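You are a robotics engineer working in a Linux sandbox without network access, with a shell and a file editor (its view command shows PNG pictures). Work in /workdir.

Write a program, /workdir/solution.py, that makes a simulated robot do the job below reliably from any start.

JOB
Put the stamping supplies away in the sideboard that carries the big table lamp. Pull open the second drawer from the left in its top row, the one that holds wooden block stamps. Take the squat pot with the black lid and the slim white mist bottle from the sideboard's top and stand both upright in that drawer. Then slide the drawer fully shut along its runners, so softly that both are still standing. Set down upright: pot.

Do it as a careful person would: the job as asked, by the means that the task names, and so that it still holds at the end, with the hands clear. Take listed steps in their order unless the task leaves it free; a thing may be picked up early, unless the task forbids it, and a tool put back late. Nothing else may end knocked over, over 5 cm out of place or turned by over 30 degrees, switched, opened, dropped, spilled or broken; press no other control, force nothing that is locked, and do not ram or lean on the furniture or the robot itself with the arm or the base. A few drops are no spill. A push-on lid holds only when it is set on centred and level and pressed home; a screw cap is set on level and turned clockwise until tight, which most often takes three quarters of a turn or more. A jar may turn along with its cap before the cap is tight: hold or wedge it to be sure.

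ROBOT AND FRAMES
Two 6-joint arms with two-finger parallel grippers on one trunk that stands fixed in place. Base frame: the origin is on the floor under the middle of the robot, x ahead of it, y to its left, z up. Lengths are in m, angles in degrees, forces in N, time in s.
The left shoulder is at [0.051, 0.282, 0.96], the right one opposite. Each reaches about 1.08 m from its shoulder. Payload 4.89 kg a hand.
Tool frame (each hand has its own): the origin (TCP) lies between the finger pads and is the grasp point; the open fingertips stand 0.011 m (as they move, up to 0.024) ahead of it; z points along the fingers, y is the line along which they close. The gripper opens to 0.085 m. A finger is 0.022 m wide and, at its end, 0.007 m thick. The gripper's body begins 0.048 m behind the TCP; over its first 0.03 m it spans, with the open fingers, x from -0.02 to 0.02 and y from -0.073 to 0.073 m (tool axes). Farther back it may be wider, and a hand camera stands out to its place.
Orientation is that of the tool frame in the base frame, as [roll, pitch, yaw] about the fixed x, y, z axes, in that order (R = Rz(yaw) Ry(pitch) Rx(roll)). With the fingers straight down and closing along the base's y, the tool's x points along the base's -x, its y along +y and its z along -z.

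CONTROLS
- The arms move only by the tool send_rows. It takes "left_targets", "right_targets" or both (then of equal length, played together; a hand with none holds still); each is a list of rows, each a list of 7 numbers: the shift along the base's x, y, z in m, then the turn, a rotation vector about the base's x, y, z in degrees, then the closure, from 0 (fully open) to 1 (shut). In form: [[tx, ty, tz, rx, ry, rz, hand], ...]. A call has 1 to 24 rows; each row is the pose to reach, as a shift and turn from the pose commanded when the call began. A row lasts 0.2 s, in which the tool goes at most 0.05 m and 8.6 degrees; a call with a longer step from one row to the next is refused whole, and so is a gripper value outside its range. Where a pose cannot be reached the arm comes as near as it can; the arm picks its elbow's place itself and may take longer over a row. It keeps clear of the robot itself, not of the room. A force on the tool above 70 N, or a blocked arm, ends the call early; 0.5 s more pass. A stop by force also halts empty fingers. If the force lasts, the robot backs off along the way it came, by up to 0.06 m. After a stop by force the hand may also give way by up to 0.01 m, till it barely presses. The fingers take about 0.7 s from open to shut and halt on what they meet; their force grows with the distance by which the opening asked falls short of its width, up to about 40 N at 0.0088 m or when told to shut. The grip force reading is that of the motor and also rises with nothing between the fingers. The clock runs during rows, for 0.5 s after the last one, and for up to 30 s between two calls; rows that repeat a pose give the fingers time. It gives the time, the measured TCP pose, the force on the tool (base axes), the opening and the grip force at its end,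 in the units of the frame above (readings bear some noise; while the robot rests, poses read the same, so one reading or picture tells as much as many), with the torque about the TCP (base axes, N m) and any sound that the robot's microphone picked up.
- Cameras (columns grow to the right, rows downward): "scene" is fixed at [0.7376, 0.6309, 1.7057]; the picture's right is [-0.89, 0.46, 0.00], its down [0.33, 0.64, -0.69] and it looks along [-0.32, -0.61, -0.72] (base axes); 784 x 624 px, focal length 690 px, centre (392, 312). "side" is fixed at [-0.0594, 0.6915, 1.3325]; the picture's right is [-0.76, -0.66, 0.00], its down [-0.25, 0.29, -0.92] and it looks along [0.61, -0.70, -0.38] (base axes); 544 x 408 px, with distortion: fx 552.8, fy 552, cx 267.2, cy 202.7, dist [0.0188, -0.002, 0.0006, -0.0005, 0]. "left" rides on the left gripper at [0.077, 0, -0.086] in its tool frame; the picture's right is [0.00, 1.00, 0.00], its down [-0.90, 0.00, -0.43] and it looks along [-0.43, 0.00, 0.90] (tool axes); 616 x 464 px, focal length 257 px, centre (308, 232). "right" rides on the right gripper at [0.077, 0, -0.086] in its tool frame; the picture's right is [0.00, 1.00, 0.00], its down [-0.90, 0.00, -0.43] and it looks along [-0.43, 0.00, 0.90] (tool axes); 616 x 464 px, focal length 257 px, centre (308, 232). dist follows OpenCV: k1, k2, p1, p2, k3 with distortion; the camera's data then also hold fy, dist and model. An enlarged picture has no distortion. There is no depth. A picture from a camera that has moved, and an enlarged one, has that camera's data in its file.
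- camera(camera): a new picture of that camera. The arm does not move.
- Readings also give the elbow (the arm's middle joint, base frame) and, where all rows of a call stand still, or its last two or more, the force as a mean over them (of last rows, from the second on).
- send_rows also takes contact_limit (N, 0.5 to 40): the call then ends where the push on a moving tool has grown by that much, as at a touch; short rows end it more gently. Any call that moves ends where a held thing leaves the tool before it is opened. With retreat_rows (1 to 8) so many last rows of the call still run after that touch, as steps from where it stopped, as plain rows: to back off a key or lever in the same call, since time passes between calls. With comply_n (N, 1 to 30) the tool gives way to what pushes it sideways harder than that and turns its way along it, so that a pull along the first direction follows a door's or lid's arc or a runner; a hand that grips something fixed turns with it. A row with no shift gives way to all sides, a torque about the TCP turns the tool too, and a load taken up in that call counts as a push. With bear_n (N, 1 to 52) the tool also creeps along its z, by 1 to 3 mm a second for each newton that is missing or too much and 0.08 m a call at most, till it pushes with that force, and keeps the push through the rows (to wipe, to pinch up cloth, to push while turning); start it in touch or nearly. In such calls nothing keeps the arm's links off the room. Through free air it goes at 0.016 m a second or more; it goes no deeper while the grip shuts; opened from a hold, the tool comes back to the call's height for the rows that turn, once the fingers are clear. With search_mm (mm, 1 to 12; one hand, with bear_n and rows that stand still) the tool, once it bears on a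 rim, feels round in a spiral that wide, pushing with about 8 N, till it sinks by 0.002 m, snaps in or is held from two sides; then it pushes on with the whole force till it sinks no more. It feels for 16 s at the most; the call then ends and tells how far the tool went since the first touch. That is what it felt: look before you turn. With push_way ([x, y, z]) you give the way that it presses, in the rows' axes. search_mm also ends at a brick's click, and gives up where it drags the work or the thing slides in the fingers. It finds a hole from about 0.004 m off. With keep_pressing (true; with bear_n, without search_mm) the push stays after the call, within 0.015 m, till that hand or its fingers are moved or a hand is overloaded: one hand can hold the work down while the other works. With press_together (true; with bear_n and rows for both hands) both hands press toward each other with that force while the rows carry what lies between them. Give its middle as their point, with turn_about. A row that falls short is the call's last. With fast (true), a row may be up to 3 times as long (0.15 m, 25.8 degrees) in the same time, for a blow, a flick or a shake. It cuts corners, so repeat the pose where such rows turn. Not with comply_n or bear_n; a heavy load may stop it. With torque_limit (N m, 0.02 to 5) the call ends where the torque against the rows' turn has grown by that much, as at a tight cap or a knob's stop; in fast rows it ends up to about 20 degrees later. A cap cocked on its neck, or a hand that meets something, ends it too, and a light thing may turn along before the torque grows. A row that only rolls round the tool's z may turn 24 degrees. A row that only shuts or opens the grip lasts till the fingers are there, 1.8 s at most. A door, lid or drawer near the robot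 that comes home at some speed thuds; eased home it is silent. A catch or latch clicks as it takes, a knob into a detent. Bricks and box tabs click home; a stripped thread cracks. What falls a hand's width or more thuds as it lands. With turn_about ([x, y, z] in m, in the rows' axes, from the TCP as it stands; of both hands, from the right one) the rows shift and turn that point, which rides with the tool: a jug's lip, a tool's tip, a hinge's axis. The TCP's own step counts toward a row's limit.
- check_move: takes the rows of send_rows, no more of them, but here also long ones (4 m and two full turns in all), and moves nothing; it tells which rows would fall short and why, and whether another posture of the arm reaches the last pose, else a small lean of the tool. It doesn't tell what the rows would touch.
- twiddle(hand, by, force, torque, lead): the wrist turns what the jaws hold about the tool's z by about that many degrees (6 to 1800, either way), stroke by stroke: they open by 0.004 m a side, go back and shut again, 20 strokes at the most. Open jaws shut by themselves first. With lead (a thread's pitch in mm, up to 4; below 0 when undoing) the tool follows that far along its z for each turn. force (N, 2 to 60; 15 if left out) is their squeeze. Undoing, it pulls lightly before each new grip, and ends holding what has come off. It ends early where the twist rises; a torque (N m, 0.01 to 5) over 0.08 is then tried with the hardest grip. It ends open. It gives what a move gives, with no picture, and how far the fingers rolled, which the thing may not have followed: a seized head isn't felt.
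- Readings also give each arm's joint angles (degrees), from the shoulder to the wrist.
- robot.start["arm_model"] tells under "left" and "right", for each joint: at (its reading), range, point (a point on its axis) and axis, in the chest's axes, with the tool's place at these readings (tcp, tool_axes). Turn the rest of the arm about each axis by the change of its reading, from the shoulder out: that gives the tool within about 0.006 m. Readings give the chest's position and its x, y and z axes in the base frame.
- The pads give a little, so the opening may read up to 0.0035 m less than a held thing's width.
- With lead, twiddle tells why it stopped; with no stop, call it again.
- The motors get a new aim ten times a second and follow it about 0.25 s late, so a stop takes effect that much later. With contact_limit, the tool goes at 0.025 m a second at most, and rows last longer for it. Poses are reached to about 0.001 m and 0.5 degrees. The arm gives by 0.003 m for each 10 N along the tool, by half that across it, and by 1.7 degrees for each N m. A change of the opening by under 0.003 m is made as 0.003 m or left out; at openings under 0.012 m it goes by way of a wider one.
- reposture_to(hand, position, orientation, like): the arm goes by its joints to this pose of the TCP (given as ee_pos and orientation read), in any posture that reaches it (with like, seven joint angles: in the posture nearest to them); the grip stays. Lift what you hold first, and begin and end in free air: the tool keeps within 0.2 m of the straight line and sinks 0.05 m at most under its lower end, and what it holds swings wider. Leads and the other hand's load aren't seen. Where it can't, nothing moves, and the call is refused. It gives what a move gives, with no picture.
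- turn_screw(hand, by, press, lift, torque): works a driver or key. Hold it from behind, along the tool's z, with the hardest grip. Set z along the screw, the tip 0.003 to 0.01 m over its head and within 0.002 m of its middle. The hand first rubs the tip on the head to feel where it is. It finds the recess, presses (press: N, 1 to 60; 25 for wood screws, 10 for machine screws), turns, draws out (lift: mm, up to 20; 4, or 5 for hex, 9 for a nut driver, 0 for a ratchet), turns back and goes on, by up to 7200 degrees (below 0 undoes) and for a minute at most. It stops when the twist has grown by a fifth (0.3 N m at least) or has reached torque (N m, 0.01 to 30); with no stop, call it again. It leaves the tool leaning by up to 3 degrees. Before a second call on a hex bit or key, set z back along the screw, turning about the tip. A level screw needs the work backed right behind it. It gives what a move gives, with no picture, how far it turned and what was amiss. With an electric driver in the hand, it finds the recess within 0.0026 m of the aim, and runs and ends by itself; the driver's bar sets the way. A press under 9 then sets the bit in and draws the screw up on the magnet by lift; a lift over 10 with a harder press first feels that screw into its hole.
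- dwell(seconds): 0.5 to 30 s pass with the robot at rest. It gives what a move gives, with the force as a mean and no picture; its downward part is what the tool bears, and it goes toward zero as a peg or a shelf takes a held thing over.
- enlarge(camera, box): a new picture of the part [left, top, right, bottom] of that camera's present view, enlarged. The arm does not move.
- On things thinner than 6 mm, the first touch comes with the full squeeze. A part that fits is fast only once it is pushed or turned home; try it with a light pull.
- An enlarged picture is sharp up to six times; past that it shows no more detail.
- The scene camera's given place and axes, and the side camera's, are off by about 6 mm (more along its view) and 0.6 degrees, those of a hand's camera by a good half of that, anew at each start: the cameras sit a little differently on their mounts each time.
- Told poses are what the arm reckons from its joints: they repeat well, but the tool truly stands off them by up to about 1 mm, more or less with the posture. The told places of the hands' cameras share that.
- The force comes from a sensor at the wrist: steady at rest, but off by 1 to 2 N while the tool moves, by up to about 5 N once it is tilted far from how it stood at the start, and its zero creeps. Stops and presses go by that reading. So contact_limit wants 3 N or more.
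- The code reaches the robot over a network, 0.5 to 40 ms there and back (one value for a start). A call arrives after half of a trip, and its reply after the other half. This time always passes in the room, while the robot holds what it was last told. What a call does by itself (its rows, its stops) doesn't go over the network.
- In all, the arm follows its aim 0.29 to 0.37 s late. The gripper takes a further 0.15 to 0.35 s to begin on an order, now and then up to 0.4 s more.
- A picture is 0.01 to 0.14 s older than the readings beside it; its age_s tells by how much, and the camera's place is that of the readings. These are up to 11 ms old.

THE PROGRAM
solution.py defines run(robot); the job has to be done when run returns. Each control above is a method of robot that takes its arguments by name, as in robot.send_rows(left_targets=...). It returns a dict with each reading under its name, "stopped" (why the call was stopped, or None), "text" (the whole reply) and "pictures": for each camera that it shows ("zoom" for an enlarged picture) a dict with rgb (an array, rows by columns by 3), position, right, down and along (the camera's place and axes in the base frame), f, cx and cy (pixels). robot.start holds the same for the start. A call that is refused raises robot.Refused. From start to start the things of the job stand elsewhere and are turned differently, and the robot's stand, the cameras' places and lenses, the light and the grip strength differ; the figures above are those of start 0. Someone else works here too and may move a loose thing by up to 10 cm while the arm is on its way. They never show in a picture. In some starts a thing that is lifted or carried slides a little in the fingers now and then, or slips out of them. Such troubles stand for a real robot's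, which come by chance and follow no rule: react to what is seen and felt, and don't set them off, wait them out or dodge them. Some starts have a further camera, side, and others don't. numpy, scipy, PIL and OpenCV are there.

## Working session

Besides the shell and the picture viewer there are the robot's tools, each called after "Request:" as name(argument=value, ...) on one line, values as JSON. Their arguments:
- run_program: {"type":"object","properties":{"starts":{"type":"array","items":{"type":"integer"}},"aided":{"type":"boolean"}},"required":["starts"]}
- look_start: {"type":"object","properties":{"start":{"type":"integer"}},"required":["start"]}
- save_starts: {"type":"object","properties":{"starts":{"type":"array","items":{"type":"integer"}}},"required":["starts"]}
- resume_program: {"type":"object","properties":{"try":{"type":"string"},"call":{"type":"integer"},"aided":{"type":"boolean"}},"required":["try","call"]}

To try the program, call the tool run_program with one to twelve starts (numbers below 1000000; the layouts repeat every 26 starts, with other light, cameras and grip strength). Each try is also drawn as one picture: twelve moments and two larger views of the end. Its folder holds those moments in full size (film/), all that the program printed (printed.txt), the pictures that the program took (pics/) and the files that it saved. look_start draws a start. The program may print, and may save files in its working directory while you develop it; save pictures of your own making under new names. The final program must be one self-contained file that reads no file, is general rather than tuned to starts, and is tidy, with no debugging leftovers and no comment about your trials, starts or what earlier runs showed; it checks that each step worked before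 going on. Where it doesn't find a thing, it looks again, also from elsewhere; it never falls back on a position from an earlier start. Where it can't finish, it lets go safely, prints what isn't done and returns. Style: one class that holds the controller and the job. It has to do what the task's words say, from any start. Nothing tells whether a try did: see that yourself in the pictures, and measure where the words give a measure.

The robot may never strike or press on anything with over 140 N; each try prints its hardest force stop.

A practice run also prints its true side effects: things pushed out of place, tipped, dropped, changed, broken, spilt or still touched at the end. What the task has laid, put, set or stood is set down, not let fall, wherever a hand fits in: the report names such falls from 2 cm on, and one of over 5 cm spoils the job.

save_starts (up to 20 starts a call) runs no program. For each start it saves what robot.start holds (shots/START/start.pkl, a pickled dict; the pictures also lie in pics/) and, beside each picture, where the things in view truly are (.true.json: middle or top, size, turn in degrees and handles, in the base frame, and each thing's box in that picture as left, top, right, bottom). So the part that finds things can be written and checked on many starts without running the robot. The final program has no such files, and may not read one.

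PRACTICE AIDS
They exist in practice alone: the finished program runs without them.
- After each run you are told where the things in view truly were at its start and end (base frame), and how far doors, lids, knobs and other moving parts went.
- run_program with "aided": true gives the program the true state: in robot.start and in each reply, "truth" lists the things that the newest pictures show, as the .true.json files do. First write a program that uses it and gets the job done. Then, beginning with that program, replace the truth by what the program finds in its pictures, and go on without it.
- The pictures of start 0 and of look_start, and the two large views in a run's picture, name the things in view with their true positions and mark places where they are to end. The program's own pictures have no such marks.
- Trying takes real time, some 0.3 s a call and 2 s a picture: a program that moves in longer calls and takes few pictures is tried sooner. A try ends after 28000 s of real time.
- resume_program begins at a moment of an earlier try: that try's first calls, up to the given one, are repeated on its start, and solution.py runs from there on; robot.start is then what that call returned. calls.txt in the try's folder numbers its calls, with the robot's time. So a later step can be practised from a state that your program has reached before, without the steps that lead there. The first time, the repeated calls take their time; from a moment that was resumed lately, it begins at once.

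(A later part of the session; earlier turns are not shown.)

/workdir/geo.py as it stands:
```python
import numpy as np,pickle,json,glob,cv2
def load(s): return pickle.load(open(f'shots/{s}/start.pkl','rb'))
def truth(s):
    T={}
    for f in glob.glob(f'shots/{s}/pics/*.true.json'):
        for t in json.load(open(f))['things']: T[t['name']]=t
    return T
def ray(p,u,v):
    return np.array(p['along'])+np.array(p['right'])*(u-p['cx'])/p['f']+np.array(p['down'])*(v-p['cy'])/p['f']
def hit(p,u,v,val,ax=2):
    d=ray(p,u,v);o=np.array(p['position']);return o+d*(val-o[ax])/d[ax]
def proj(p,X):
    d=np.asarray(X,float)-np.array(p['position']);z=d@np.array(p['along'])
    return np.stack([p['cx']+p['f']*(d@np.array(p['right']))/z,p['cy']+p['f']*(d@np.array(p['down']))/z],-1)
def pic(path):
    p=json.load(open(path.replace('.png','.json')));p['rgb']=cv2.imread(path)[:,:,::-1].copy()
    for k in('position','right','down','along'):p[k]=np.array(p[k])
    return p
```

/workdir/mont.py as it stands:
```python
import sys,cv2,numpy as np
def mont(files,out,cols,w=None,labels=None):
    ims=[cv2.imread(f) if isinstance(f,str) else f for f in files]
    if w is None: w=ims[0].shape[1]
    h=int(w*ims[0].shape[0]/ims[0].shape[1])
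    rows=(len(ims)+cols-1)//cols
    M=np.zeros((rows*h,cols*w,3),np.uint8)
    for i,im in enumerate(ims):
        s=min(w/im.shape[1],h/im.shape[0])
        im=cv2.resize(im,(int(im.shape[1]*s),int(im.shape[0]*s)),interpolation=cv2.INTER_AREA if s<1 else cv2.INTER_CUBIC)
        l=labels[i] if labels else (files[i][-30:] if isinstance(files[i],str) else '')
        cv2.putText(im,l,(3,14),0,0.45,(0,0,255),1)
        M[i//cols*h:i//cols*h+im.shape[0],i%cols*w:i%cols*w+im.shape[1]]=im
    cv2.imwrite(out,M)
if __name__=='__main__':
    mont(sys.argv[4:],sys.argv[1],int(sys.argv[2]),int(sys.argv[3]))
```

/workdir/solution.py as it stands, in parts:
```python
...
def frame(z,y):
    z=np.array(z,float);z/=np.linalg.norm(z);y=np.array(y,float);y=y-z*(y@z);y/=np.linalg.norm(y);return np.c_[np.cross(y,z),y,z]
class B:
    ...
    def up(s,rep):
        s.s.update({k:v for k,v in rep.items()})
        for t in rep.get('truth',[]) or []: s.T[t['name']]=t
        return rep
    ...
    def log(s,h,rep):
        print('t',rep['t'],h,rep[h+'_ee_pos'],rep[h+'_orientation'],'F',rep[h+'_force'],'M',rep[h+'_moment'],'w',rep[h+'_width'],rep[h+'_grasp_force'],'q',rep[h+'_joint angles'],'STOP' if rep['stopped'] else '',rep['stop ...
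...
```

Request:
run_program(starts=[3], aided=true)

```text
start 3: the program ran to its end; ended at 54 s after 32 calls; force stops 0; side effects: none; picture: runs/005_start3/film.png
truly, at the start (base frame, m): lamp sideboard second upper drawer middle [0.66, 0.282, 0.813], slid to 0.0 (shut 0.0, open 0.26); primer pot middle [0.588, -0.439, 0.984], turned -39.0 degrees; ink mist bottle middle [0.704, -0.368, 1.017], turned -59.0 degrees; table lamp middle [0.74, 0.255, 1.162], turned -90.0 degrees; table lamp cord middle [0.72, 0.447, 0.964]; table lamp switch middle [0.739, 0.129, 1.01], turned to -12.0 degrees (shut -12.0, open 12.0); lamp sideboard third upper drawer middle [0.66, -0.081, 0.813], slid to 0.0 (shut 0.0, open 0.26)
truly, at the end (base frame, m): lamp sideboard second upper drawer middle [0.42, 0.282, 0.813], slid to 0.2395 (shut 0.0, open 0.26); primer pot middle [0.588, -0.439, 0.984], turned -39.0 degrees; lamp sideboard second upper drawer top [0.461, 0.282, 0.763], turned -90.0 degrees; ink mist bottle middle [0.704, -0.368, 1.017], turned -59.0 degrees; flower block stamp middle [0.83, -0.373, 0.964], turned -90.0 degrees; lamp sideboard fourth upper drawer middle [0.66, -0.443, 0.813], slid to 0.0 (shut 0.0, open 0.26); flower block stamp middle [0.83, -0.473, 0.964], turned -90.0 degrees; clay ornament middle [0.71, 0.65, 1.036], turned -90.0 degrees; slate paperweight middle [0.6, 0.73, 0.954], turned -80.0 degrees; lamp sideboard third upper drawer middle [0.66, -0.081, 0.813], slid to 0.0 (shut 0.0, open 0.26); table lamp cord middle [0.72, 0.447, 0.964]; table lamp middle [0.74, 0.255, 1.162], turned -90.0 degrees
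truly, parts that move: lamp sideboard second upper drawer slides from 0 (shut) to 260 (open) mm: 0 at the start, 0 to 239.5 on the way, 239.5 at the end; table lamp switch turns from -12 (shut) to 12 (open) degrees: -12 at the start, -12 to -12 on the way, -12 at the end; lamp sideboard third upper drawer slides from 0 (shut) to 260 (open) mm: 0 at the start, 0 to 0 on the way, 0 at the end; lamp sideboard second lower drawer slides from 0 (shut) to 260 (open) mm: 0 at the start, 0 to 0 on the way, 0 at the end; lamp sideboard third lower drawer slides from 0 (shut) to 260 (open) mm: 0 at the start, 0 to 0 on the way, 0 at the end; lamp sideboard first upper drawer slides from 0 (shut) to 260 (open) mm: 0 at the start, 0 to 0 on the way, 0 at the end; lamp sideboard fourth upper drawer slides from 0 (shut) to 260 (open) mm: 0 at the start, 0 to 0 on the way, 0 at the end; digit 1 key slides from 0 (shut) to 9 (open) mm: -0 at the start, -0 to -0 on the way, -0 at the end
1, 0.0, 93.2, 207.5, 78.7, 121.6]   []
t 14.8 right [0.5069, 0.2832, 0.8622] [124.3, -32.3, 128.1] F [3.4, -2.1, 0.5] M [0.04, -0.23, 0.28] w 0.0115 31.9 q [44.9, 53.0, 0.0, 93.2, 207.1, 78.4, 121.1]   []
t 18.8 right [0.2677, 0.2833, 0.8625] [124.3, -32.3, 127.8] F [13.0, 4.6, 2.4] M [-0.1, -0.09, 0.27] w 0.012 31.9 q [65.2, 47.0, 0.0, 109.6, 218.0, 96.5, 130.9]   []
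t 20.9 right [0.2678, 0.2833, 0.8625] [124.5, -32.0, 128.0] F [1.4, 2.2, -2.7] M [0.2, -0.11, 0.06] w 0.034 0.1 q [65.1, 46.9, 0.0, 109.7, 217.7, 96.2, 130.6]   []
t 22.0 right [0.2452, 0.2527, 0.8794] [124.6, -32.5, 127.5] F [1.1, 2.7, -2.7] M [0.17, -0.13, -0.02] w 0.0345 0.0 q [66.1, 42.7, 0.0, 115.9, 219.7, 97.2, 131.7]   []
t 23.8 right [0.2678, 0.2331, 1.0802] [124.8, -32.5, 127.4] F [1.0, 3.0, -3.3] M [0.21, -0.19, -0.04] w 0.0345 0.1 q [62.6, 16.5, 0.0, 114.7, 192.4, 94.2, 130.1]   []
t 28.0 right [0.4174, 0.282, 1.0802] [180.0, -0.4, -134.8] F [-0.5, -0.7, -0.3] M [0.08, -0.07, 0.0] w 0.0849 0.1 q [53.2, 42.9, 0.0, 39.6, 82.1, 89.9, 8.0]   []
t 30.2 right [0.4182, 0.2823, 1.0799] [179.9, 0.3, -90.2] F [0.3, 0.4, -0.4] M [-0.05, 0.04, 0.01] w 0.0849 0.0 q [53.1, 42.5, 0.0, 40.5, 83.1, 89.7, -36.7]   []
t 31.6 right [0.4175, 0.1816, 1.0797] [-179.9, 25.1, -90.1] F [1.3, 1.0, -1.9] M [0.0, 0.18, 0.1] w 0.0849 0.1 q [41.8, 16.9, 0.0, 87.5, 121.8, 71.7, -45.3]   []
t 35.0 right [0.4784, 0.282, 1.1007] [179.8, -0.2, 179.8] F [-0.2, 0.2, -0.5] M [-0.03, -0.03, 0.0] w 0.0849 0.2 q [49.7, 51.3, 0.0, 21.3, 72.7, 89.7, 49.9]   []
t 36.2 right [0.4199, 0.1999, 1.0991] [-180.0, 0.1, -179.6] F [0.2, 0.6, -0.2] M [-0.06, 0.02, -0.01] w 0.0849 0.2 q [49.1, 29.9, 0.0, 58.3, 88.2, 90.1, 48.7]   []
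t 38.6 left [0.4204, 0.6005, 1.2503] [179.9, -0.1, -179.7] F [-0.1, 0.2, 0.1] M [-0.04, 0.01, 0.01] w 0.0851 0.1 q [-46.0, -12.7, 0.0, 85.2, 72.5, 90.1, -45.7]   []
t 45.1 left [0.4202, 0.4998, 1.2] [106.9, 0.1, 0.1] F [2.7, -1.7, 1.1] M [0.15, 0.09, -0.29] w 0.0851 0.0 q [-57.2, 4.2, 0.0, 88.6, 22.7, 58.7, 100.7]   []
t 48.7 left [0.4184, 0.5414, 1.221] [131.4, 34.7, 69.6] F [1.7, -2.0, -1.1] M [-0.05, 0.04, 0.02] w 0.0851 0.1 q [-73.5, -20.0, 0.0, 101.9, 43.8, 43.7, 175.3]   []
t 52.1 right [0.449, -0.2997, 1.2504] [179.4, 20.0, -180.0] F [-0.8, 0.1, -0.4] M [0.0, -0.12, 0.02] w 0.0849 0.0 q [-3.1, -24.2, 0.0, 100.1, 95.8, 88.4, -2.9]   []
t 53.7 right [0.5352, -0.3179, 1.0999] [-179.4, 50.0, -180.0] F [-2.2, 1.1, 0.1] M [-0.05, -0.2, -0.06] w 0.0849 0.1 q [-6.0, -18.2, 0.0, 136.4, 168.2, 86.0, -3.9]   []
```

```bash
cd /workdir/runs/005_start3/pics; ls *.png | tr '\n' ' '; python3 /workdir/mont.py /workdir/v/a.png 3 616 $(ls *.png | grep -v ^000 | tail -9)
```

```text
000_left.png 000_right.png 000_scene.png 000_side.png 006_right.png 012_left.png 013_right.png 021_right.png 023_right.png 025_right.png 032_left.png 037_right.png 039_right.png 040_zoom.png 
```

View /workdir/v/a.png

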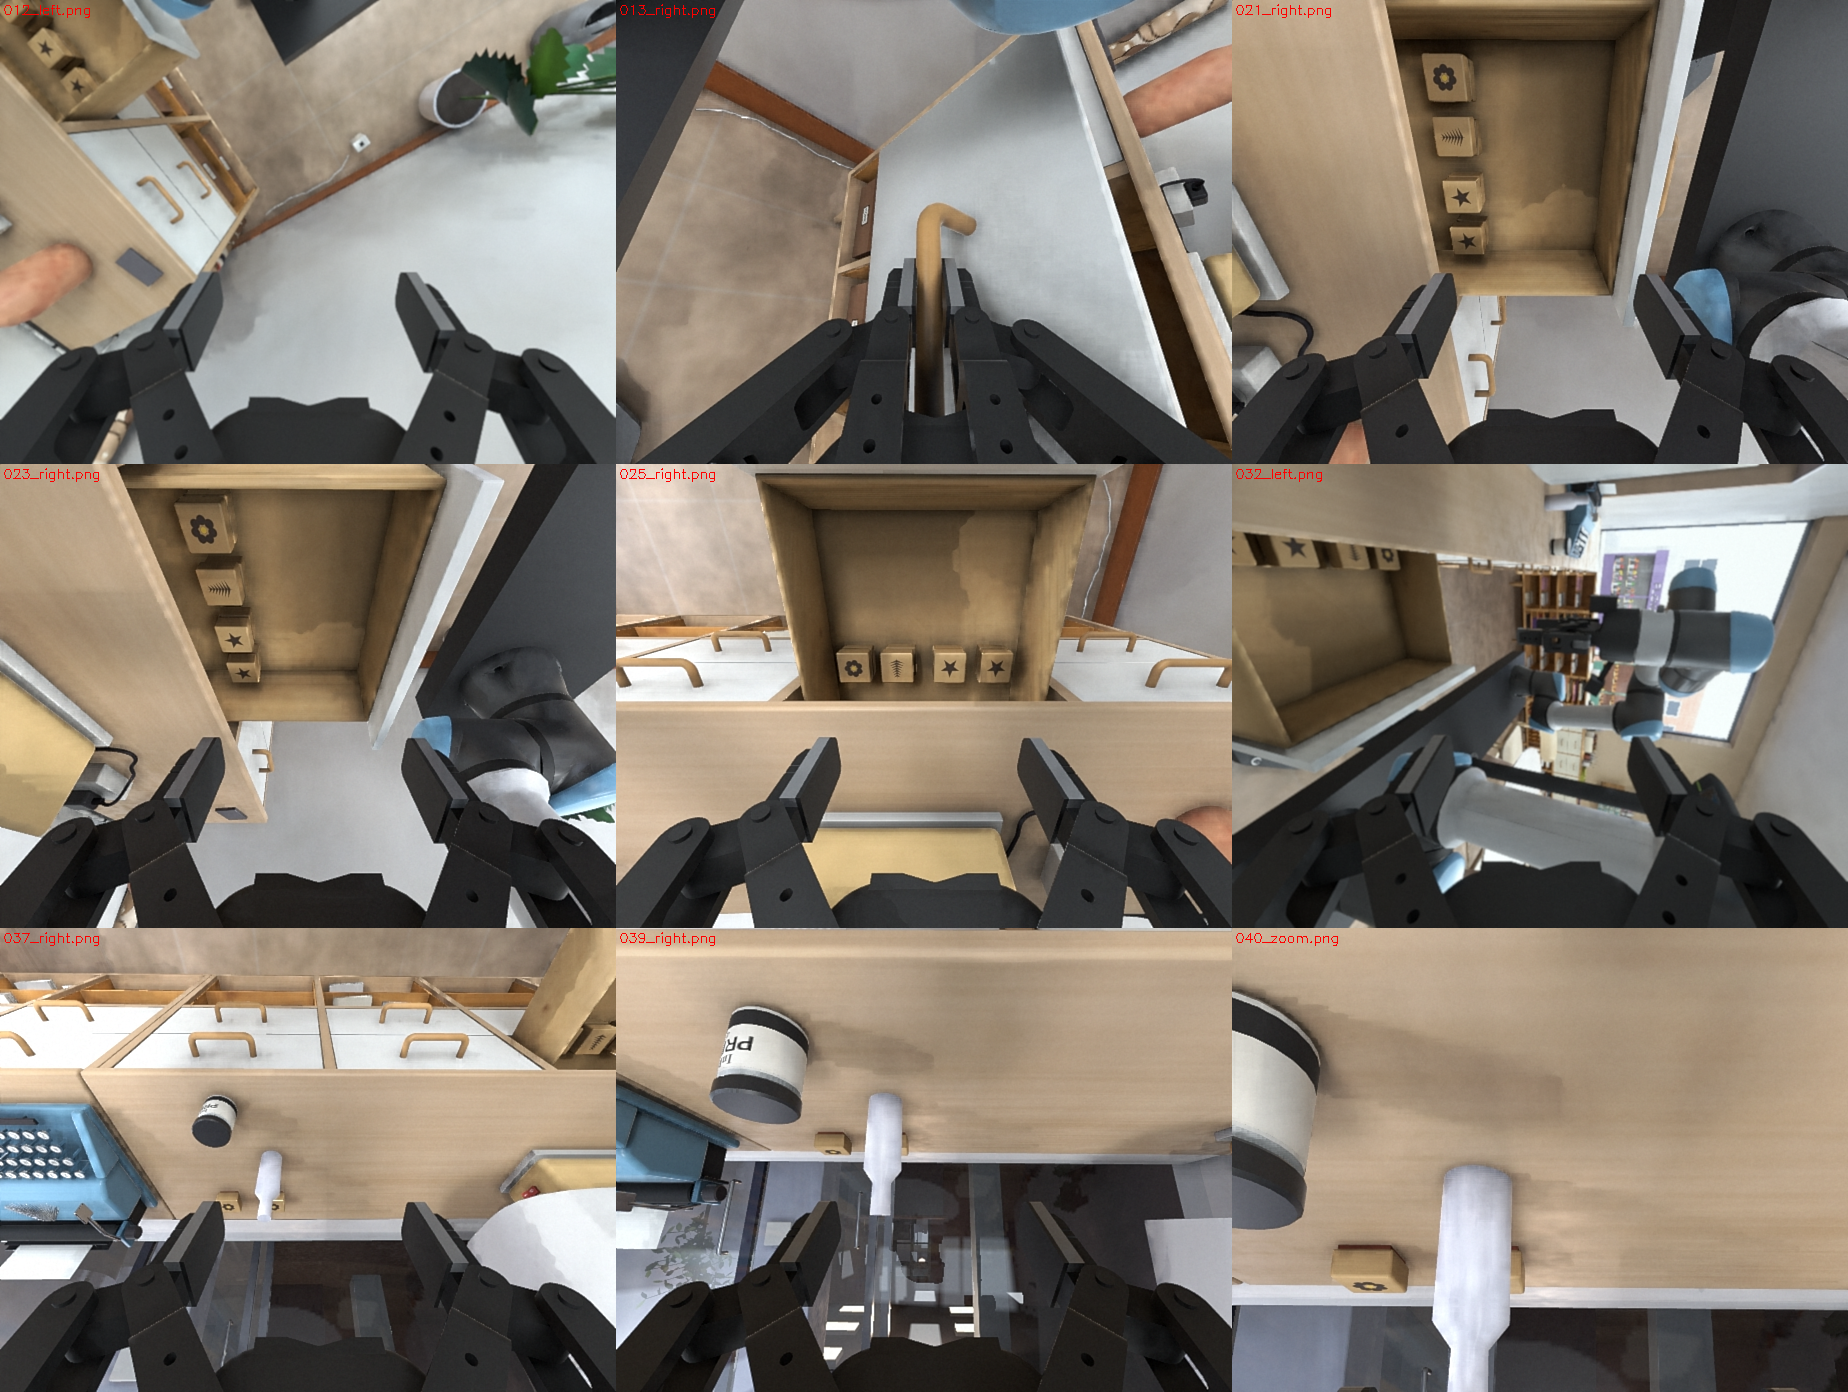

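```bash
cd /workdir; cat > t3.py <<'E'
from geo import *
from mont import mont
np.set_printoptions(precision=4,suppress=True)
D='runs/005_start3/pics/'
def tri(*obs):
    A=np.zeros((3,3));b=np.zeros(3)
    for p,u,v in obs:
        d=ray(p,u,v);d/=np.linalg.norm(d);M=np.eye(3)-np.outer(d,d);A+=M;b+=M@p['position']
    return np.linalg.solve(A,b)
a,b,c=[pic(D+n+'_right.png') for n in('021','023','025')]
print('rim left-front outer',tri((a,378,295),(b,368,257),(c,482,10)))
print('floor lf',tri((a,364,250),(b,358,206),(c,418,47)),'floor rf',hit(c,196,46,.763),hit(a,384,40,.763), hit(c,418,47,.763))
print('rim rf',hit(c,140,10,.9),hit(c,146,14,.9),hit(c,476,14,.9), 'panel top',tri((a,400,322),(b,376,284)), hit(b,503,16,.935),hit(b,487,16,.935))
def slab(p,o,e1,e2,ra,rb,res):
    A,B=np.meshgrid(np.arange(ra[0],ra[1],res*np.sign(ra[1]-ra[0])),np.arange(rb[0],rb[1],res),indexing='ij')
    X=np.array(o)+A[...,None]*np.array(e1)+B[...,None]*np.array(e2)
    uv=proj(p,X).astype(np.float32)
    im=cv2.remap(p['rgb'][:,:,::-1].copy(),uv[...,0],uv[...,1],cv2.INTER_CUBIC)
    return im
def grid(im,n,big=5):
    for i,k in enumerate(range(0,im.shape[0],n)): cv2.line(im,(0,k),(12 if i%big else im.shape[1],k),(0,0,255),1)
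    for i,k in enumerate(range(0,im.shape[1],n)): cv2.line(im,(k,0),(k,12 if i%big else im.shape[0]),(0,0,255),1)
    return im
p=pic(D+'032_left.png')
h=slab(p,[.42,.2,1.0991],[0,0,1],[1,0,0],(.35,-.05),(-.2,.2),.0007142857)
h=grid((255*(h/255.)**.6).astype(np.uint8),14)
p=load(3)['pictures']['side'];ims=[h]
for C in([.588,-.439,.95],[.704,-.368,.95]):
    d=np.array(C)-p['position'];d[2]=0;d/=np.linalg.norm(d)
    ims.append(grid(slab(p,C,[0,0,1],[d[1],-d[0],0],(.15,-.018),(-.05,.05),1/3333.3),33+0,50))
print([i.shape for i in ims])
cv2.imwrite('v/a.png',np.hstack([i[:560] for i in ims]))
E
python3 t3.py
```

```text
rim left-front outer [0.3152 0.4494 0.8724]
floor lf [0.3209 0.4325 0.7657] floor rf [0.3215 0.1307 0.763 ] [0.3193 0.1268 0.763 ] [0.3237 0.4329 0.763 ]
rim rf [0.3212 0.1354 0.9   ] [0.3239 0.1399 0.9   ] [0.3249 0.431  0.9   ] panel top [0.3093 0.4387 0.9322] [0.3049 0.1105 0.935 ] [0.3141 0.1105 0.935 ]
[(561, 561, 3), (560, 334, 3), (560, 334, 3)]
```

View /workdir/v/a.png

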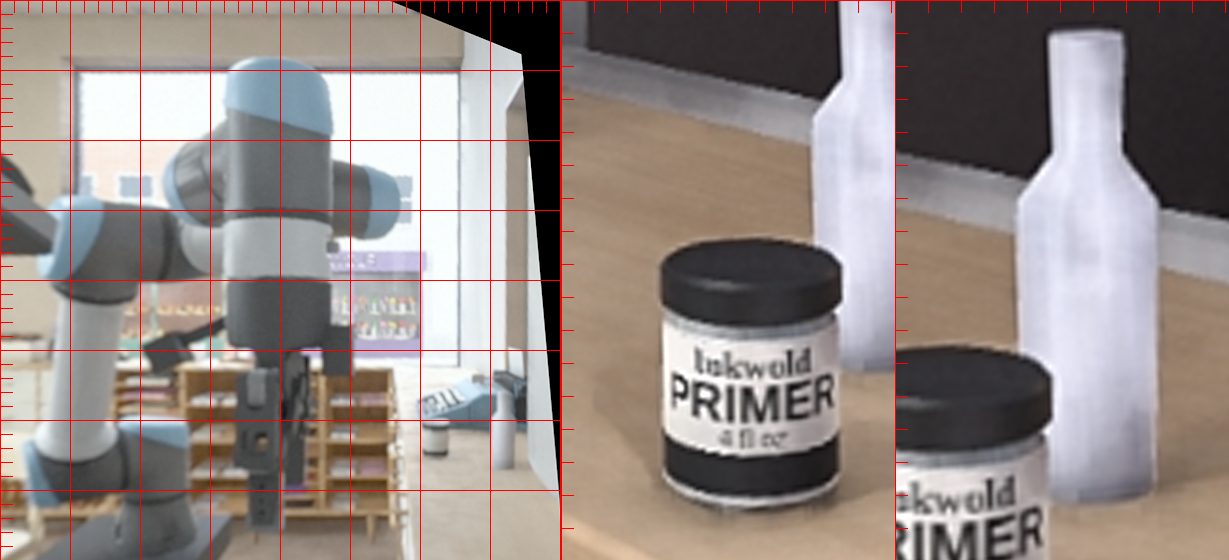

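```bash
cd /workdir; cat > t3.py <<'E'
from geo import *
np.set_printoptions(precision=3,suppress=True)
def tri(*obs):
    A=np.zeros((3,3));b=np.zeros(3)
    for p,u,v in obs:
        d=ray(p,u,v);d/=np.linalg.norm(d);M=np.eye(3)-np.outer(d,d);A+=M;b+=M@p['position']
    return np.linalg.solve(A,b)
def box(im,p,lo,hi,o,col):
    import itertools
    C=np.array(list(itertools.product(*zip(lo,hi))))+o
    for i in range(8):
        for k in(1,2,4):
            if not i&k:
                X=np.linspace(C[i],C[i|k],40);X=X[(X-p['position'])@p['along']>.05]
                if len(X)>1: cv2.polylines(im,[np.int32(proj(p,X))],False,col,1)
ims=[]
for s,p in((3,pic('runs/005_start3/pics/037_right.png')),(1,load(1)['pictures']['side']),(6,load(6)['pictures']['scene']),(5,load(5)['pictures']['side'])):
    h=truth(s)['lamp sideboard second upper drawer']['handles'][0];o=np.array([h[0],h[1],0])
    im=p['rgb'][:,:,::-1].copy()
    box(im,p,(.018,-.91,.935),(.42,.55,.95),o,(0,0,255))
    box(im,p,(.117,-.287,1.06),(.347,.233,1.375),o,(0,255,0))
    box(im,p,(.165,-.17,.95),(.3,.12,1.06),o,(0,255,0))
    box(im,p,(.07,-1.3,.95),(.42,-.93,1.02),o,(255,0,255))
    box(im,p,(.22,-1.33,.95),(.42,-.90,1.11),o,(255,0,255))
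    ims.append(im)
from mont import mont
mont(ims,'v/a.png',2,720)
E
python3 t3.py
```

```text
(no output)
```

View /workdir/v/a.png

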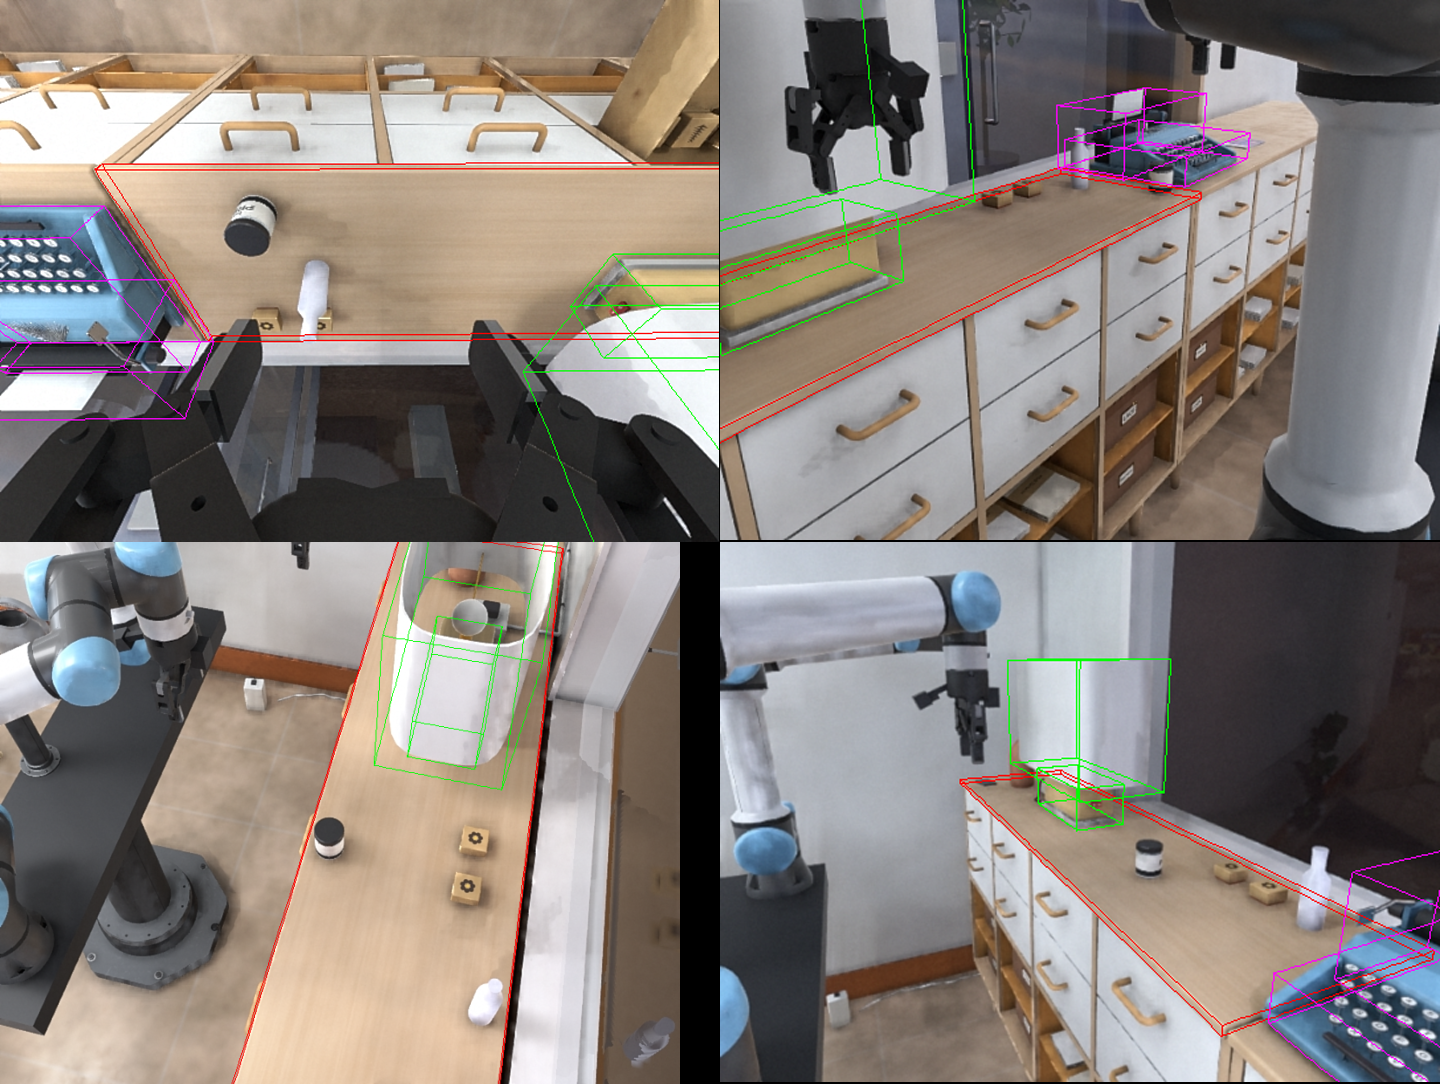

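```bash
cd /workdir; mkdir -p src; cat > src/head.py <<'E'
"""Put the primer pot and the mist bottle away in the sideboard's stamp drawer.

The left hand's camera finds the sideboard; the right hand does the work. From then
on all places are in the sideboard's frame: its origin is on the floor under the middle
of the shut drawer's handle, x points into the sideboard, y to the left and z up.
"""
from types import SimpleNamespace

import cv2
import numpy as np
from scipy.spatial.transform import Rotation

UP = np.array([0.0, 0.0, 1.0])

# The furniture.
TOP = 0.95
HANDLE = np.array([0.0, 0.0, 0.86])
HANDLE_ROD = 0.0115
DRAWER_PITCH = 0.3625
DRAWER_FLOOR = 0.763
STROKE, LEAST_STROKE = 0.24, 0.19
ROOM = [  # boxes that the arm keeps out of
    [(0.018, -2.0, 0.0), (0.50, 0.55, TOP)],         # carcass and window sill
    [(-0.006, -2.0, 0.85), (0.02, -0.30, 0.87)],     # the neighbours' handles
    [(0.50, -2.0, 0.0), (0.60, 1.0, 2.5)],           # window
    [(0.117, -0.287, 1.05), (0.347, 0.233, 1.375)],  # lamp shade
    [(0.165, -0.175, TOP), (0.30, 0.25, 1.05)],      # lamp foot
    [(0.07, -1.30, TOP), (0.42, -0.925, 1.02)],      # typewriter keys
    [(0.22, -1.33, TOP), (0.42, -0.90, 1.11)],       # typewriter carriage
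]
DRAWER = [  # the same for the drawer, when shut
    [(0.033, -0.172, 0.755), (0.053, 0.172, 0.935)],       # front
    [(0.05, -0.168, 0.755), (0.40, -0.152, 0.885)],        # right wall
    [(0.05, 0.152, 0.755), (0.40, 0.168, 0.885)],          # left wall
    [(0.05, -0.16, 0.74), (0.40, 0.16, DRAWER_FLOOR)],     # floor
    [(0.235, -0.16, DRAWER_FLOOR), (0.40, 0.16, 0.82)],    # stamps
]

# The things: outline as (height, radius), and where the fingers take them.
THINGS = {
    "pot": SimpleNamespace(
        outline=np.array([(0, 0.0255), (0.053, 0.0255), (0.054, 0.027), (0.068, 0.027)]),
        hold_upright=0.050, hold_lying=0.040),
    "bottle": SimpleNamespace(
        outline=np.array([(0, 0.021), (0.085, 0.021), (0.100, 0.011), (0.135, 0.011)]),
        hold_upright=0.123, hold_lying=0.065),
}

# The right arm, in the base frame.
SHOULDER = np.array([0.06, -0.42, 0.96])
UPPER_ARM, FOREARM, WRIST_OFFSET, WRIST_LINK, TOOL_LENGTH = 0.425, 0.392, 0.134, 0.1, 0.242
FULL_OPENING = 0.085
HOVER = TOP + 0.185  # a hand at this height is above both things


class PutAway:
    """The controller and the job."""

    def __init__(self, robot):
        self.robot = robot
        self.state = dict(robot.start)
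        self.closure = {"left": 0.0, "right": 0.0}
        self.origin, self.axes = np.zeros(3), np.eye(3)
        self.opened = 0.0
        self.seen = {}
        self.held = None

E
cat > src/motion.py <<'E'
    # ---------------------------------------------------------------- geometry

    @staticmethod
    def unit(vector):
        return np.asarray(vector, float) / np.linalg.norm(vector)

    @staticmethod
    def spin(degrees):
        return Rotation.from_euler("z", degrees, degrees=True).as_matrix()

    def tool_axes(self, along, closing):
        z, y = self.unit(along), self.unit(closing)
        return np.column_stack([np.cross(y, z), y, z])

    def leaning(self, tilt, heading=0.0):
        """Fingers down, then tilted to point toward the heading; the camera trails."""
        t = np.radians(tilt)
        return self.spin(heading) @ self.tool_axes([np.sin(t), 0, -np.cos(t)], [0, 1, 0])

    @staticmethod
    def trace(path, step, turn, ease=False):
        """The poses along a path, at most step metres and turn degrees apart."""
        poses = []
        for (p, a), (q, b) in zip(path, path[1:]):
            twist = Rotation.from_matrix(b @ a.T).as_rotvec()
            count = max(np.linalg.norm(q - p) / step, np.degrees(np.linalg.norm(twist)) / turn)
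            count = max(int(np.ceil(count)), 1)
            if ease:
                k = np.arange(count + 2)
                shares = np.cumsum(np.minimum(np.minimum(k + 1, count + 2 - k), 3.0))
            else:
                shares = np.arange(1.0, count + 1)
            poses += [(p + s * (q - p), Rotation.from_rotvec(s * twist).as_matrix() @ a)
                      for s in shares / shares[-1]]
        return poses

    # ---------------------------------------------------------------- controller

    def pose(self, hand="right"):
        turn = Rotation.from_euler("xyz", self.state[f"{hand}_orientation"], degrees=True)
        place = np.array(self.state[f"{hand}_ee_pos"]) - self.origin
        return self.axes.T @ place, self.axes.T @ turn.as_matrix()

    def force(self):
        return self.axes.T @ np.array(self.state["right_force"])

    def width(self):
        return self.state["right_width"]

    def rows(self, poses, hand):
        p, a = self.pose(hand)
        turns = [Rotation.from_matrix(b @ a.T).as_rotvec(degrees=True) for _, b in poses]
        return {f"{hand}_targets": [
            [*(self.axes @ (q - p)).tolist(), *(self.axes @ turn).tolist(), self.closure[hand]]
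            for (q, _), turn in zip(poses, turns)]}

    def move(self, *path, hand="right", step=0.04, turn=7.0, **limits):
        """Follow a path. Tells whether its end was reached with no stop."""
        poses = self.trace([self.pose(hand), *path], step, turn, ease=not limits)
        while poses:
            part, poses = poses[:24], poses[24:]
            self.state.update(self.robot.send_rows(**self.rows(part, hand), **limits))
            if self.state["stopped"] or not self.near(part[-1], hand):
                return False
        return True

    def near(self, pose, hand):
        p, a = self.pose(hand)
        return (np.linalg.norm(pose[0] - p) < 0.008
                and Rotation.from_matrix(pose[1] @ a.T).magnitude() < np.radians(1.5))

    def shift(self, offset, **how):
        p, a = self.pose()
        return self.move((p + offset, a), **how)

    def fingers(self, opening):
        self.closure["right"] = float(np.clip(1 - opening / FULL_OPENING, 0, 1))
        self.state.update(self.robot.send_rows(**self.rows([self.pose()], "right")))

    def reachable(self, path):
        return "fall short" not in self.robot.check_move(**self.rows(path, "right"))["text"]

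    # ---------------------------------------------------------------- clearance

    def arm_balls(self, p, a):
        """The right arm's wrist and forearm as balls, or None for a pose out of its reach."""
        shoulder = self.axes.T @ (SHOULDER - self.origin)
        wrist = p - TOOL_LENGTH * a[:, 2]
        dx, dy, _ = wrist - shoulder
        if np.hypot(dx, dy) < 2 * WRIST_OFFSET:
            return None
        swing = np.arctan2(dy, dx) - np.arcsin(WRIST_OFFSET / np.hypot(dx, dy))
        side = np.array([-np.sin(swing), np.cos(swing), 0.0])
        back = np.cross(side, a[:, 2])
        if np.linalg.norm(back) < 0.3 or self.unit(back) @ a[:, 0] < np.cos(np.radians(168)):
            return None
        knee = wrist + WRIST_LINK * self.unit(back)
        end = knee - WRIST_OFFSET * side
        span = np.linalg.norm(end - shoulder)
        if not 0.2 < span < UPPER_ARM + FOREARM - 0.012:
            return None
        line = (end - shoulder) / span
        out = (span ** 2 + UPPER_ARM ** 2 - FOREARM ** 2) / (2 * span)
        elbow = shoulder + out * line + np.sqrt(UPPER_ARM ** 2 - out ** 2) * np.cross(line, side)
        balls = [(wrist - 0.02 * a[:, 2], 0.055), (knee + 0.015 * side, 0.055),
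                 ((knee + end) / 2, 0.045), (end - 0.005 * side, 0.058)]
        balls += [(end + s * (elbow - end), 0.048) for s in (0.2, 0.4, 0.6, 0.8)]
        return np.array([[*centre, radius] for centre, radius in balls])

    @staticmethod
    def hand_balls(opening):
        """The gripper and its camera as balls (x, y, z, radius) in the tool frame."""
        y = opening / 2
        balls = [(0.08, 0, -0.098, 0.023), (0.05, 0, -0.114, 0.012), (-0.042, 0, -0.1, 0.023),
                 (0, 0, -0.075, 0.027)]
        balls += [(0, 0, z, 0.041) for z in (-0.11, -0.14, -0.17, -0.2, -0.23)]
        for s in (-1, 1):
            tip = 0.019 - 2.0 * y ** 2 / 0.3
            balls += [(x, s * (y + 0.003), tip, 0.005) for x in (-0.007, 0.007)]
            balls += [(0, s * (y + 0.006), -0.004, 0.012), (0, s * (y + 0.009), -0.028, 0.016),
                      (0, s * (0.028 + 0.6 * y), -0.058, 0.02), (0, s * 0.04, -0.088, 0.02)]
        return np.array(balls)

    @staticmethod
    def thing_balls(name, foot, axis):
        heights, radii = THINGS[name].outline.T
        along = np.linspace(0.6 * radii[0], heights[-1] - 0.6 * radii[-1], 7)
        return np.column_stack([foot + np.outer(along, axis), np.interp(along, heights, radii)])

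    def clearance(self, path, opening, but=None, load=None):
        """The least gap that arm, hand and load keep along a path; -1 out of reach."""
        own = self.hand_balls(opening)
        if load is not None:
            own = np.vstack([own, self.thing_balls(load.name, load.foot, load.axis)])
        balls = []
        for p, a in path[:1] + self.trace(path, 0.015, 6.0):
            arm = self.arm_balls(p, a)
            if arm is None:
                return -1.0
            balls += [arm, np.column_stack([p + own[:, :3] @ a.T, own[:, 3]])]
        balls = np.vstack(balls)
        centres = balls[:, None, :3]
        boxes = np.vstack([ROOM, np.array(DRAWER) - [self.opened, 0, 0]])
        outside = np.maximum(np.maximum(boxes[:, 0] - centres, centres - boxes[:, 1]), 0)
        gaps = [np.linalg.norm(outside, axis=2)]
        for thing in self.seen.values():
            if thing.name != but:
                other = self.thing_balls(thing.name, thing.foot, thing.axis)
                gaps.append(np.linalg.norm(centres - other[:, :3], axis=2) - other[:, 3] - 0.003)
        return float((np.hstack(gaps).min(axis=1) - balls[:, 3]).min())

E
cat > src/job0.py <<'E'
    def handle_pose(self, back=0.0):
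        pitch, slant = np.radians([45, 47])
        front = np.array([np.cos(pitch), 0, -np.sin(pitch)])
        axes = self.tool_axes(np.cos(slant) * front + [0, np.sin(slant), 0],
                              [np.sin(pitch), 0, np.cos(pitch)])
        return HANDLE - [self.opened, 0, 0] - back * axes[:, 2], axes

    def run(self):
        D=self.dev
        self.move((np.array([.36,.45,1.27]),self.leaning(15)),hand="left")
        self.look("left")
        H=np.array(D.T['lamp sideboard second upper drawer']['handles'][0])
        self.move((np.array([.36,.62,1.3]),self.leaning(0,20)),(np.array([.15,.72,1.3]),self.leaning(0,70)),hand="left")
        self.origin=H*[1,1,0]
        p,a=self.handle_pose(.08)
        self.closure['right']=.6
        path=[(np.array([-.14,-.2,1.05]),a),(p,a)]
        print('clear',self.clearance([self.pose()]+path,.034),self.clearance([self.handle_pose()],.034))
        self.move(*path)
        self.look()
        self.move(self.handle_pose(),step=.01,contact_limit=10)
        self.fingers(0)
        x0=self.pose()[0][0]
        self.shift([-.004,0,0]);self.shift([-.006,0,0]);
        self.shift([-STROKE+.005,0,0],step=.012)
        self.opened=x0-self.pose()[0][0]
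        print('opened',self.opened)
        self.fingers(.034)
        p,a=self.handle_pose(.04)
        self.move((p,a),(np.array([p[0]+.02,p[1]-.02,1.08]),a),(np.array([-.09,-.1,1.1]),self.leaning(25,70)))
        self.fingers(1)
        self.look()
        for name,spot in(('pot',(.145,.07)),('bottle',(.145,-.03))):
          for attempt in range(3):
            self.move((np.array([-.02,-.35,1.2]),self.leaning(25,20)),(np.array([.05,-.6,1.27]),self.leaning(25)))
            self.look()
            self.seen=D.things(self)
            ok=False
            for k in range(4):
                t=self.seen[name];h=THINGS[name].hold_upright
                if t.axis[2]<.9: print('LYING');return
                best=None
                for az in range(-90,91,15):
                    a=self.leaning(25,az);p=t.foot+h*UP
                    path=[(p-a[:,2]*(HOVER-p[2])/-a[2,2],a),(p,a)]
                    c=self.clearance(path,.085,name)
                    s=min(c,.02)-abs(az)*1e-4
                    if best is None or s>best[0]: best=(s,c,az,path)
                _,c,az,path=best
                print(name,'az',az,'clear',c)
                self.move(path[0]);self.look();self.seen=D.things(self)
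                if np.linalg.norm(self.seen[name].foot-t.foot)>.005: print('MOVED at hover');continue
                self.move((path[1][0]-path[1][1][:,2]*.045,path[1][1]),step=.02);self.look();self.seen=D.things(self)
                if np.linalg.norm(self.seen[name].foot-t.foot)>.005: print('MOVED at near');self.move(path[0]);continue
                self.move(path[1],step=.01,contact_limit=6);self.look();self.seen=D.things(self)
                if np.linalg.norm(self.seen[name].foot-t.foot)>.005: print('MOVED at grasp');self.move(path[0]);continue
                break
            self.fingers(0);w=self.width();self.look()
            p,a=path[1]
            load=SimpleNamespace(name=name,foot=a.T@(t.foot-p),axis=a.T@UP)
            sp=np.array([spot[0]-self.opened,spot[1],DRAWER_FLOOR+h])
            for lift in(.045,.085,.155):
                z=TOP+h+lift
                route=[(np.r_[p[:2],z],a),(np.array([.065,-.37,z]),self.leaning(25,0)),(np.array([.065,-.12,z]),self.leaning(25,15)),(np.r_[sp[:2],z],self.leaning(25,75))]
                c=self.clearance(route,w,name,load)
                if c>.012:break
            print('lift',lift,c,'place',self.clearance([route[-1],(sp+[0,0,.03],route[-1][1])],w,name,load),self.clearance([(sp,route[-1][1])],w+.025,name))
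            for r in route+[(sp+[0,0,.035],route[-1][1])]:
                self.move(r,step=.025,turn=5);self.look();D.inhand(self,name)
                if self.width()<w-.008: break
            else:
                self.shift([0,0,-.05],step=.0025,contact_limit=4);print('down',self.pose()[0]-sp);self.look()
                self.fingers(w+.025);self.shift([0,0,1.1-self.pose()[0][2]],step=.025);self.fingers(1)
                self.move((np.array([-.09,-.1,1.1]),self.leaning(25,70)));self.look();self.seen=D.things(self)
                break
            print('SLIPPED');self.fingers(1);self.shift([0,0,.1]);self.look();print(D.things(self))
        p,a=self.handle_pose(.04)
        self.closure['right']=.6
        self.move((np.array([p[0]+.02,p[1]-.02,1.08]),a),(p,a));self.look()
        self.move(self.handle_pose(),step=.01,contact_limit=10)
        self.fingers(0)
        self.shift([self.opened-.015,0,0],step=.008)
        self.shift([.04,0,0],step=.002,contact_limit=12)
        print('shut',self.pose()[0][0]-x0)
        self.opened=0
        self.fingers(.034)
        p,a=self.handle_pose(.08)
        self.move((p,a));self.look()
        self.move((np.array([-.14,-.2,1.05]),a))

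    def look(self,hand='right'):
        self.state.update(self.robot.camera(camera=hand))

def run(robot):
    d=Dev(robot);j=PutAway(d);j.dev=d;d.job=j
    try: j.run()
    finally: d.save()
E
cat > src/dev.py <<'E'

import pickle,re
np.set_printoptions(precision=4,suppress=True,linewidth=200)
class Dev:
    N={'pot':'primer pot','bottle':'ink mist bottle'}
    def __init__(s,r):
        s.r=r;s.start=r.start;s.Refused=r.Refused;s.T={};s.log=[];s.n=0;s.note(r.start,'start',{})
    def note(s,rep,what,kw):
        for t in rep.get('truth') or []:
            if 'centre' in t:
                o=s.T.get(t['name'])
                s.T[t['name']]=t
        if what=='check_move':
            print('#',s.n,'check',rep['text'][:200]);return
        extra=[l for l in rep['text'].split('\n') if not re.match(r'(t:|left_|right_|chest|(left|right) joints allow)',l) and l.strip()]
        if what in('send_rows','dwell'):
            h='left' if 'left_targets' in kw else 'right';j=s.job
            print('#',s.n,'t',rep['t'],h[0],len(kw.get(h+'_targets',[])),np.round(j.axes.T@(np.array(rep[h+'_ee_pos'])-j.origin),4),'F',rep[h+'_force'],'w',rep[h+'_width'],'q',[int(x) for x in rep[h+'_joint angles']],extra or '')
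        if rep.get('pictures'):
            s.log.append(dict(n=s.n,pics={k:{a:(cv2.imencode('.png',b)[1] if a=='rgb' else b) for a,b in v.items()} for k,v in rep['pictures'].items() if k in('left','right','zoom')},truth=rep.get('truth'),T=dict(s.T),state={k:v for k,v in rep.items() if k not in('pictures','truth','text')},origin=getattr(getattr(s,'job',None),'origin',None),opened=getattr(getattr(s,'job',None),'opened',0)))
    def __getattr__(s,name):
        def f(**kw):
            rep=getattr(s.r,name)(**kw);s.n+=1;s.note(rep,name,kw);return rep
        return f
    def things(s,j):
        out={}
        for k,n in s.N.items():
            if n in s.T:
                t=s.T[n];h=THINGS[k].outline[-1,0];c=j.axes.T@(np.array(t['centre'])-j.origin)
                ax=UP if t['tilt']<10 else np.array([1.,0,0])
                out[k]=SimpleNamespace(name=k,foot=c-ax*h/2,axis=ax)
        return out
    def inhand(s,j,name):
        t=s.T[s.N[name]];p,a=j.pose();c=j.axes.T@(np.array(t['centre'])-j.origin)
        print('   inhand',name,a.T@(c-p),'tilt',t['tilt'],'w',j.width())
    def save(s): pickle.dump(s.log,open('log.pkl','wb'))
E
cat src/head.py src/motion.py src/job0.py src/dev.py > solution.py; python3 -c "import solution"
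```

```text
(no output)
```

Request:
run_program(starts=[3], aided=true)

```text
start 3: the program ran to its end; ended at 143 s after 86 calls; force stops 0; side effects: none; picture: runs/006_start3/film.png
truly, at the start (base frame, m): lamp sideboard second upper drawer middle [0.66, 0.282, 0.813], slid to 0.0 (shut 0.0, open 0.26); primer pot middle [0.588, -0.439, 0.984], turned -39.0 degrees; ink mist bottle middle [0.704, -0.368, 1.017], turned -59.0 degrees; table lamp middle [0.74, 0.255, 1.162], turned -90.0 degrees; table lamp cord middle [0.72, 0.447, 0.964]; table lamp switch middle [0.739, 0.129, 1.01], turned to -12.0 degrees (shut -12.0, open 12.0); lamp sideboard third upper drawer middle [0.66, -0.081, 0.813], slid to 0.0 (shut 0.0, open 0.26)
truly, at the end (base frame, m): lamp sideboard second upper drawer middle [0.66, 0.282, 0.813], slid to 0.0 (shut 0.0, open 0.26); primer pot middle [0.652, 0.352, 0.797], turned 36.0 degrees; ink mist bottle middle [0.652, 0.254, 0.83], turned 16.0 degrees; table lamp switch middle [0.739, 0.129, 1.01], turned to -12.0 degrees (shut -12.0, open 12.0); lamp sideboard third upper drawer middle [0.66, -0.081, 0.813], slid to 0.0 (shut 0.0, open 0.26); table lamp middle [0.74, 0.255, 1.162], turned -90.0 degrees
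truly, parts that move: lamp sideboard second upper drawer slides from 0 (shut) to 260 (open) mm: 0 at the start, 0 to 240.7 on the way, 0 at the end; table lamp switch turns from -12 (shut) to 12 (open) degrees: -12 at the start, -12 to -12 on the way, -12 at the end; lamp sideboard third upper drawer slides from 0 (shut) to 260 (open) mm: 0 at the start, 0 to 0 on the way, 0 at the end; lamp sideboard second lower drawer slides from 0 (shut) to 260 (open) mm: 0 at the start, 0 to 0 on the way, 0 at the end; lamp sideboard third lower drawer slides from 0 (shut) to 260 (open) mm: 0 at the start, 0 to 0 on the way, 0 at the end; lamp sideboard first upper drawer slides from 0 (shut) to 260 (open) mm: 0 at the start, 0 to 0 on the way, 0 at the end; digit 1 key slides from 0 (shut) to 9 (open) mm: -0 at the start, -0 to -0 on the way, -0 at the end; letter q key slides from 0 (shut) to 9 (open) mm: -0 at the start, -0 to -0 on the way, -0 at the end
9, 22] 
   inhand bottle [0.0237 0.001  0.0518] tilt 0 w 0.0212
# 62 t 100.3 r 13 [ 0.0648 -0.1196  1.1184] F [-0.5, -0.6, -1.8] w 0.0212 q [42, 27, 0, 67, 117, 101, 24] 
   inhand bottle [0.0238 0.0007 0.0522] tilt 0 w 0.0212
# 64 t 103.7 r 14 [-0.0957 -0.0307  1.1177] F [1.1, 0.5, -3.0] w 0.0212 q [48, 22, 0, 75, 120, 79, -23] 
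   inhand bottle [0.0235 0.0003 0.0516] tilt 0 w 0.0212
# 66 t 106.3 r 10 [-0.0953 -0.0296  0.9205] F [1.2, 0.6, -2.6] w 0.0212 q [48, 32, 0, 91, 146, 78, -24] 
   inhand bottle [0.0236 0.0007 0.0513] tilt 0 w 0.0212
# 68 t 110.2 r 21 [-0.0956 -0.0291  0.8874] F [1.3, 0.5, -1.2] w 0.0212 q [48, 35, 0, 92, 150, 79, -24] ["stopped in row 17 (right hand): the force on the tool changed by as much as was asked; the commanded pose now lies on the row's line, as far along as the tool got"]
down [0.0001 0.0009 0.0014]
# 70 t 111.6 r 1 [-0.0956 -0.0291  0.8875] F [1.2, 0.5, -1.4] w 0.046 q [48, 35, 0, 92, 150, 79, -24] 
# 71 t 114.4 r 11 [-0.0959 -0.0297  1.1001] F [1.2, 0.3, -2.2] w 0.046 q [48, 23, 0, 77, 122, 79, -24] 
# 72 t 115.8 r 1 [-0.0959 -0.0297  1.1002] F [1.2, 0.4, -2.0] w 0.0851 q [48, 23, 0, 77, 122, 79, -24] 
# 73 t 117.2 r 4 [-0.09   -0.1003  1.0997] F [0.6, 0.9, -1.3] w 0.0851 q [44, 15, 0, 88, 125, 79, -23] 
# 75 t 122.6 r 24 [-0.2428 -0.0459  1.0472] F [1.4, 2.4, -2.5] w 0.0336 q [63, 20, 0, 115, 197, 95, 129] 
# 76 t 124.4 r 6 [-0.2603 -0.0292  0.8784] F [1.2, 2.3, -3.1] w 0.0336 q [66, 42, 0, 115, 218, 99, 130] 
# 78 t 126.6 r 4 [-0.2403  0.0005  0.8595] F [1.5, 2.0, -2.9] w 0.0336 q [65, 47, 0, 109, 217, 97, 130] 
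# 79 t 128.0 r 1 [-0.2396  0.0003  0.8606] F [4.0, 2.0, -0.6] w 0.0115 q [65, 47, 0, 109, 217, 97, 130] 
# 80 t 133.4 r 24 [-0.0659  0.0002  0.8604] F [-9.6, 2.5, -2.6] w 0.0115 q [49, 50, 0, 99, 210, 83, 122] 
# 81 t 135.4 r 7 [-0.0144  0.0004  0.8605] F [-10.1, -1.2, -1.7] w 0.0115 q [46, 52, 0, 94, 207, 80, 120] 
# 82 t 138.2 r 20 [0.0012 0.0003 0.8605] F [1.4, 3.2, -3.0] w 0.0115 q [45, 52, 0, 93, 206, 79, 120] ["stopped in row 12 (right hand): the force on the tool changed by as much as was asked; the commanded pose now lies on the row's line, as far along as the tool got"]
shut 0.0007000000000000339
# 83 t 139.6 r 1 [0.0013 0.0007 0.8603] F [-2.3, 2.5, -3.7] w 0.034 q [45, 53, 0, 93, 206, 80, 120] 
# 84 t 141.2 r 5 [-0.039  -0.0591  0.8984] F [1.1, 2.5, -2.9] w 0.034 q [43, 43, 0, 107, 211, 78, 119] 
# 86 t 143.4 r 8 [-0.1389 -0.1998  1.05  ] F [1.4, 2.6, -3.1] w 0.034 q [38, 7, 0, 133, 199, 73, 117]
```

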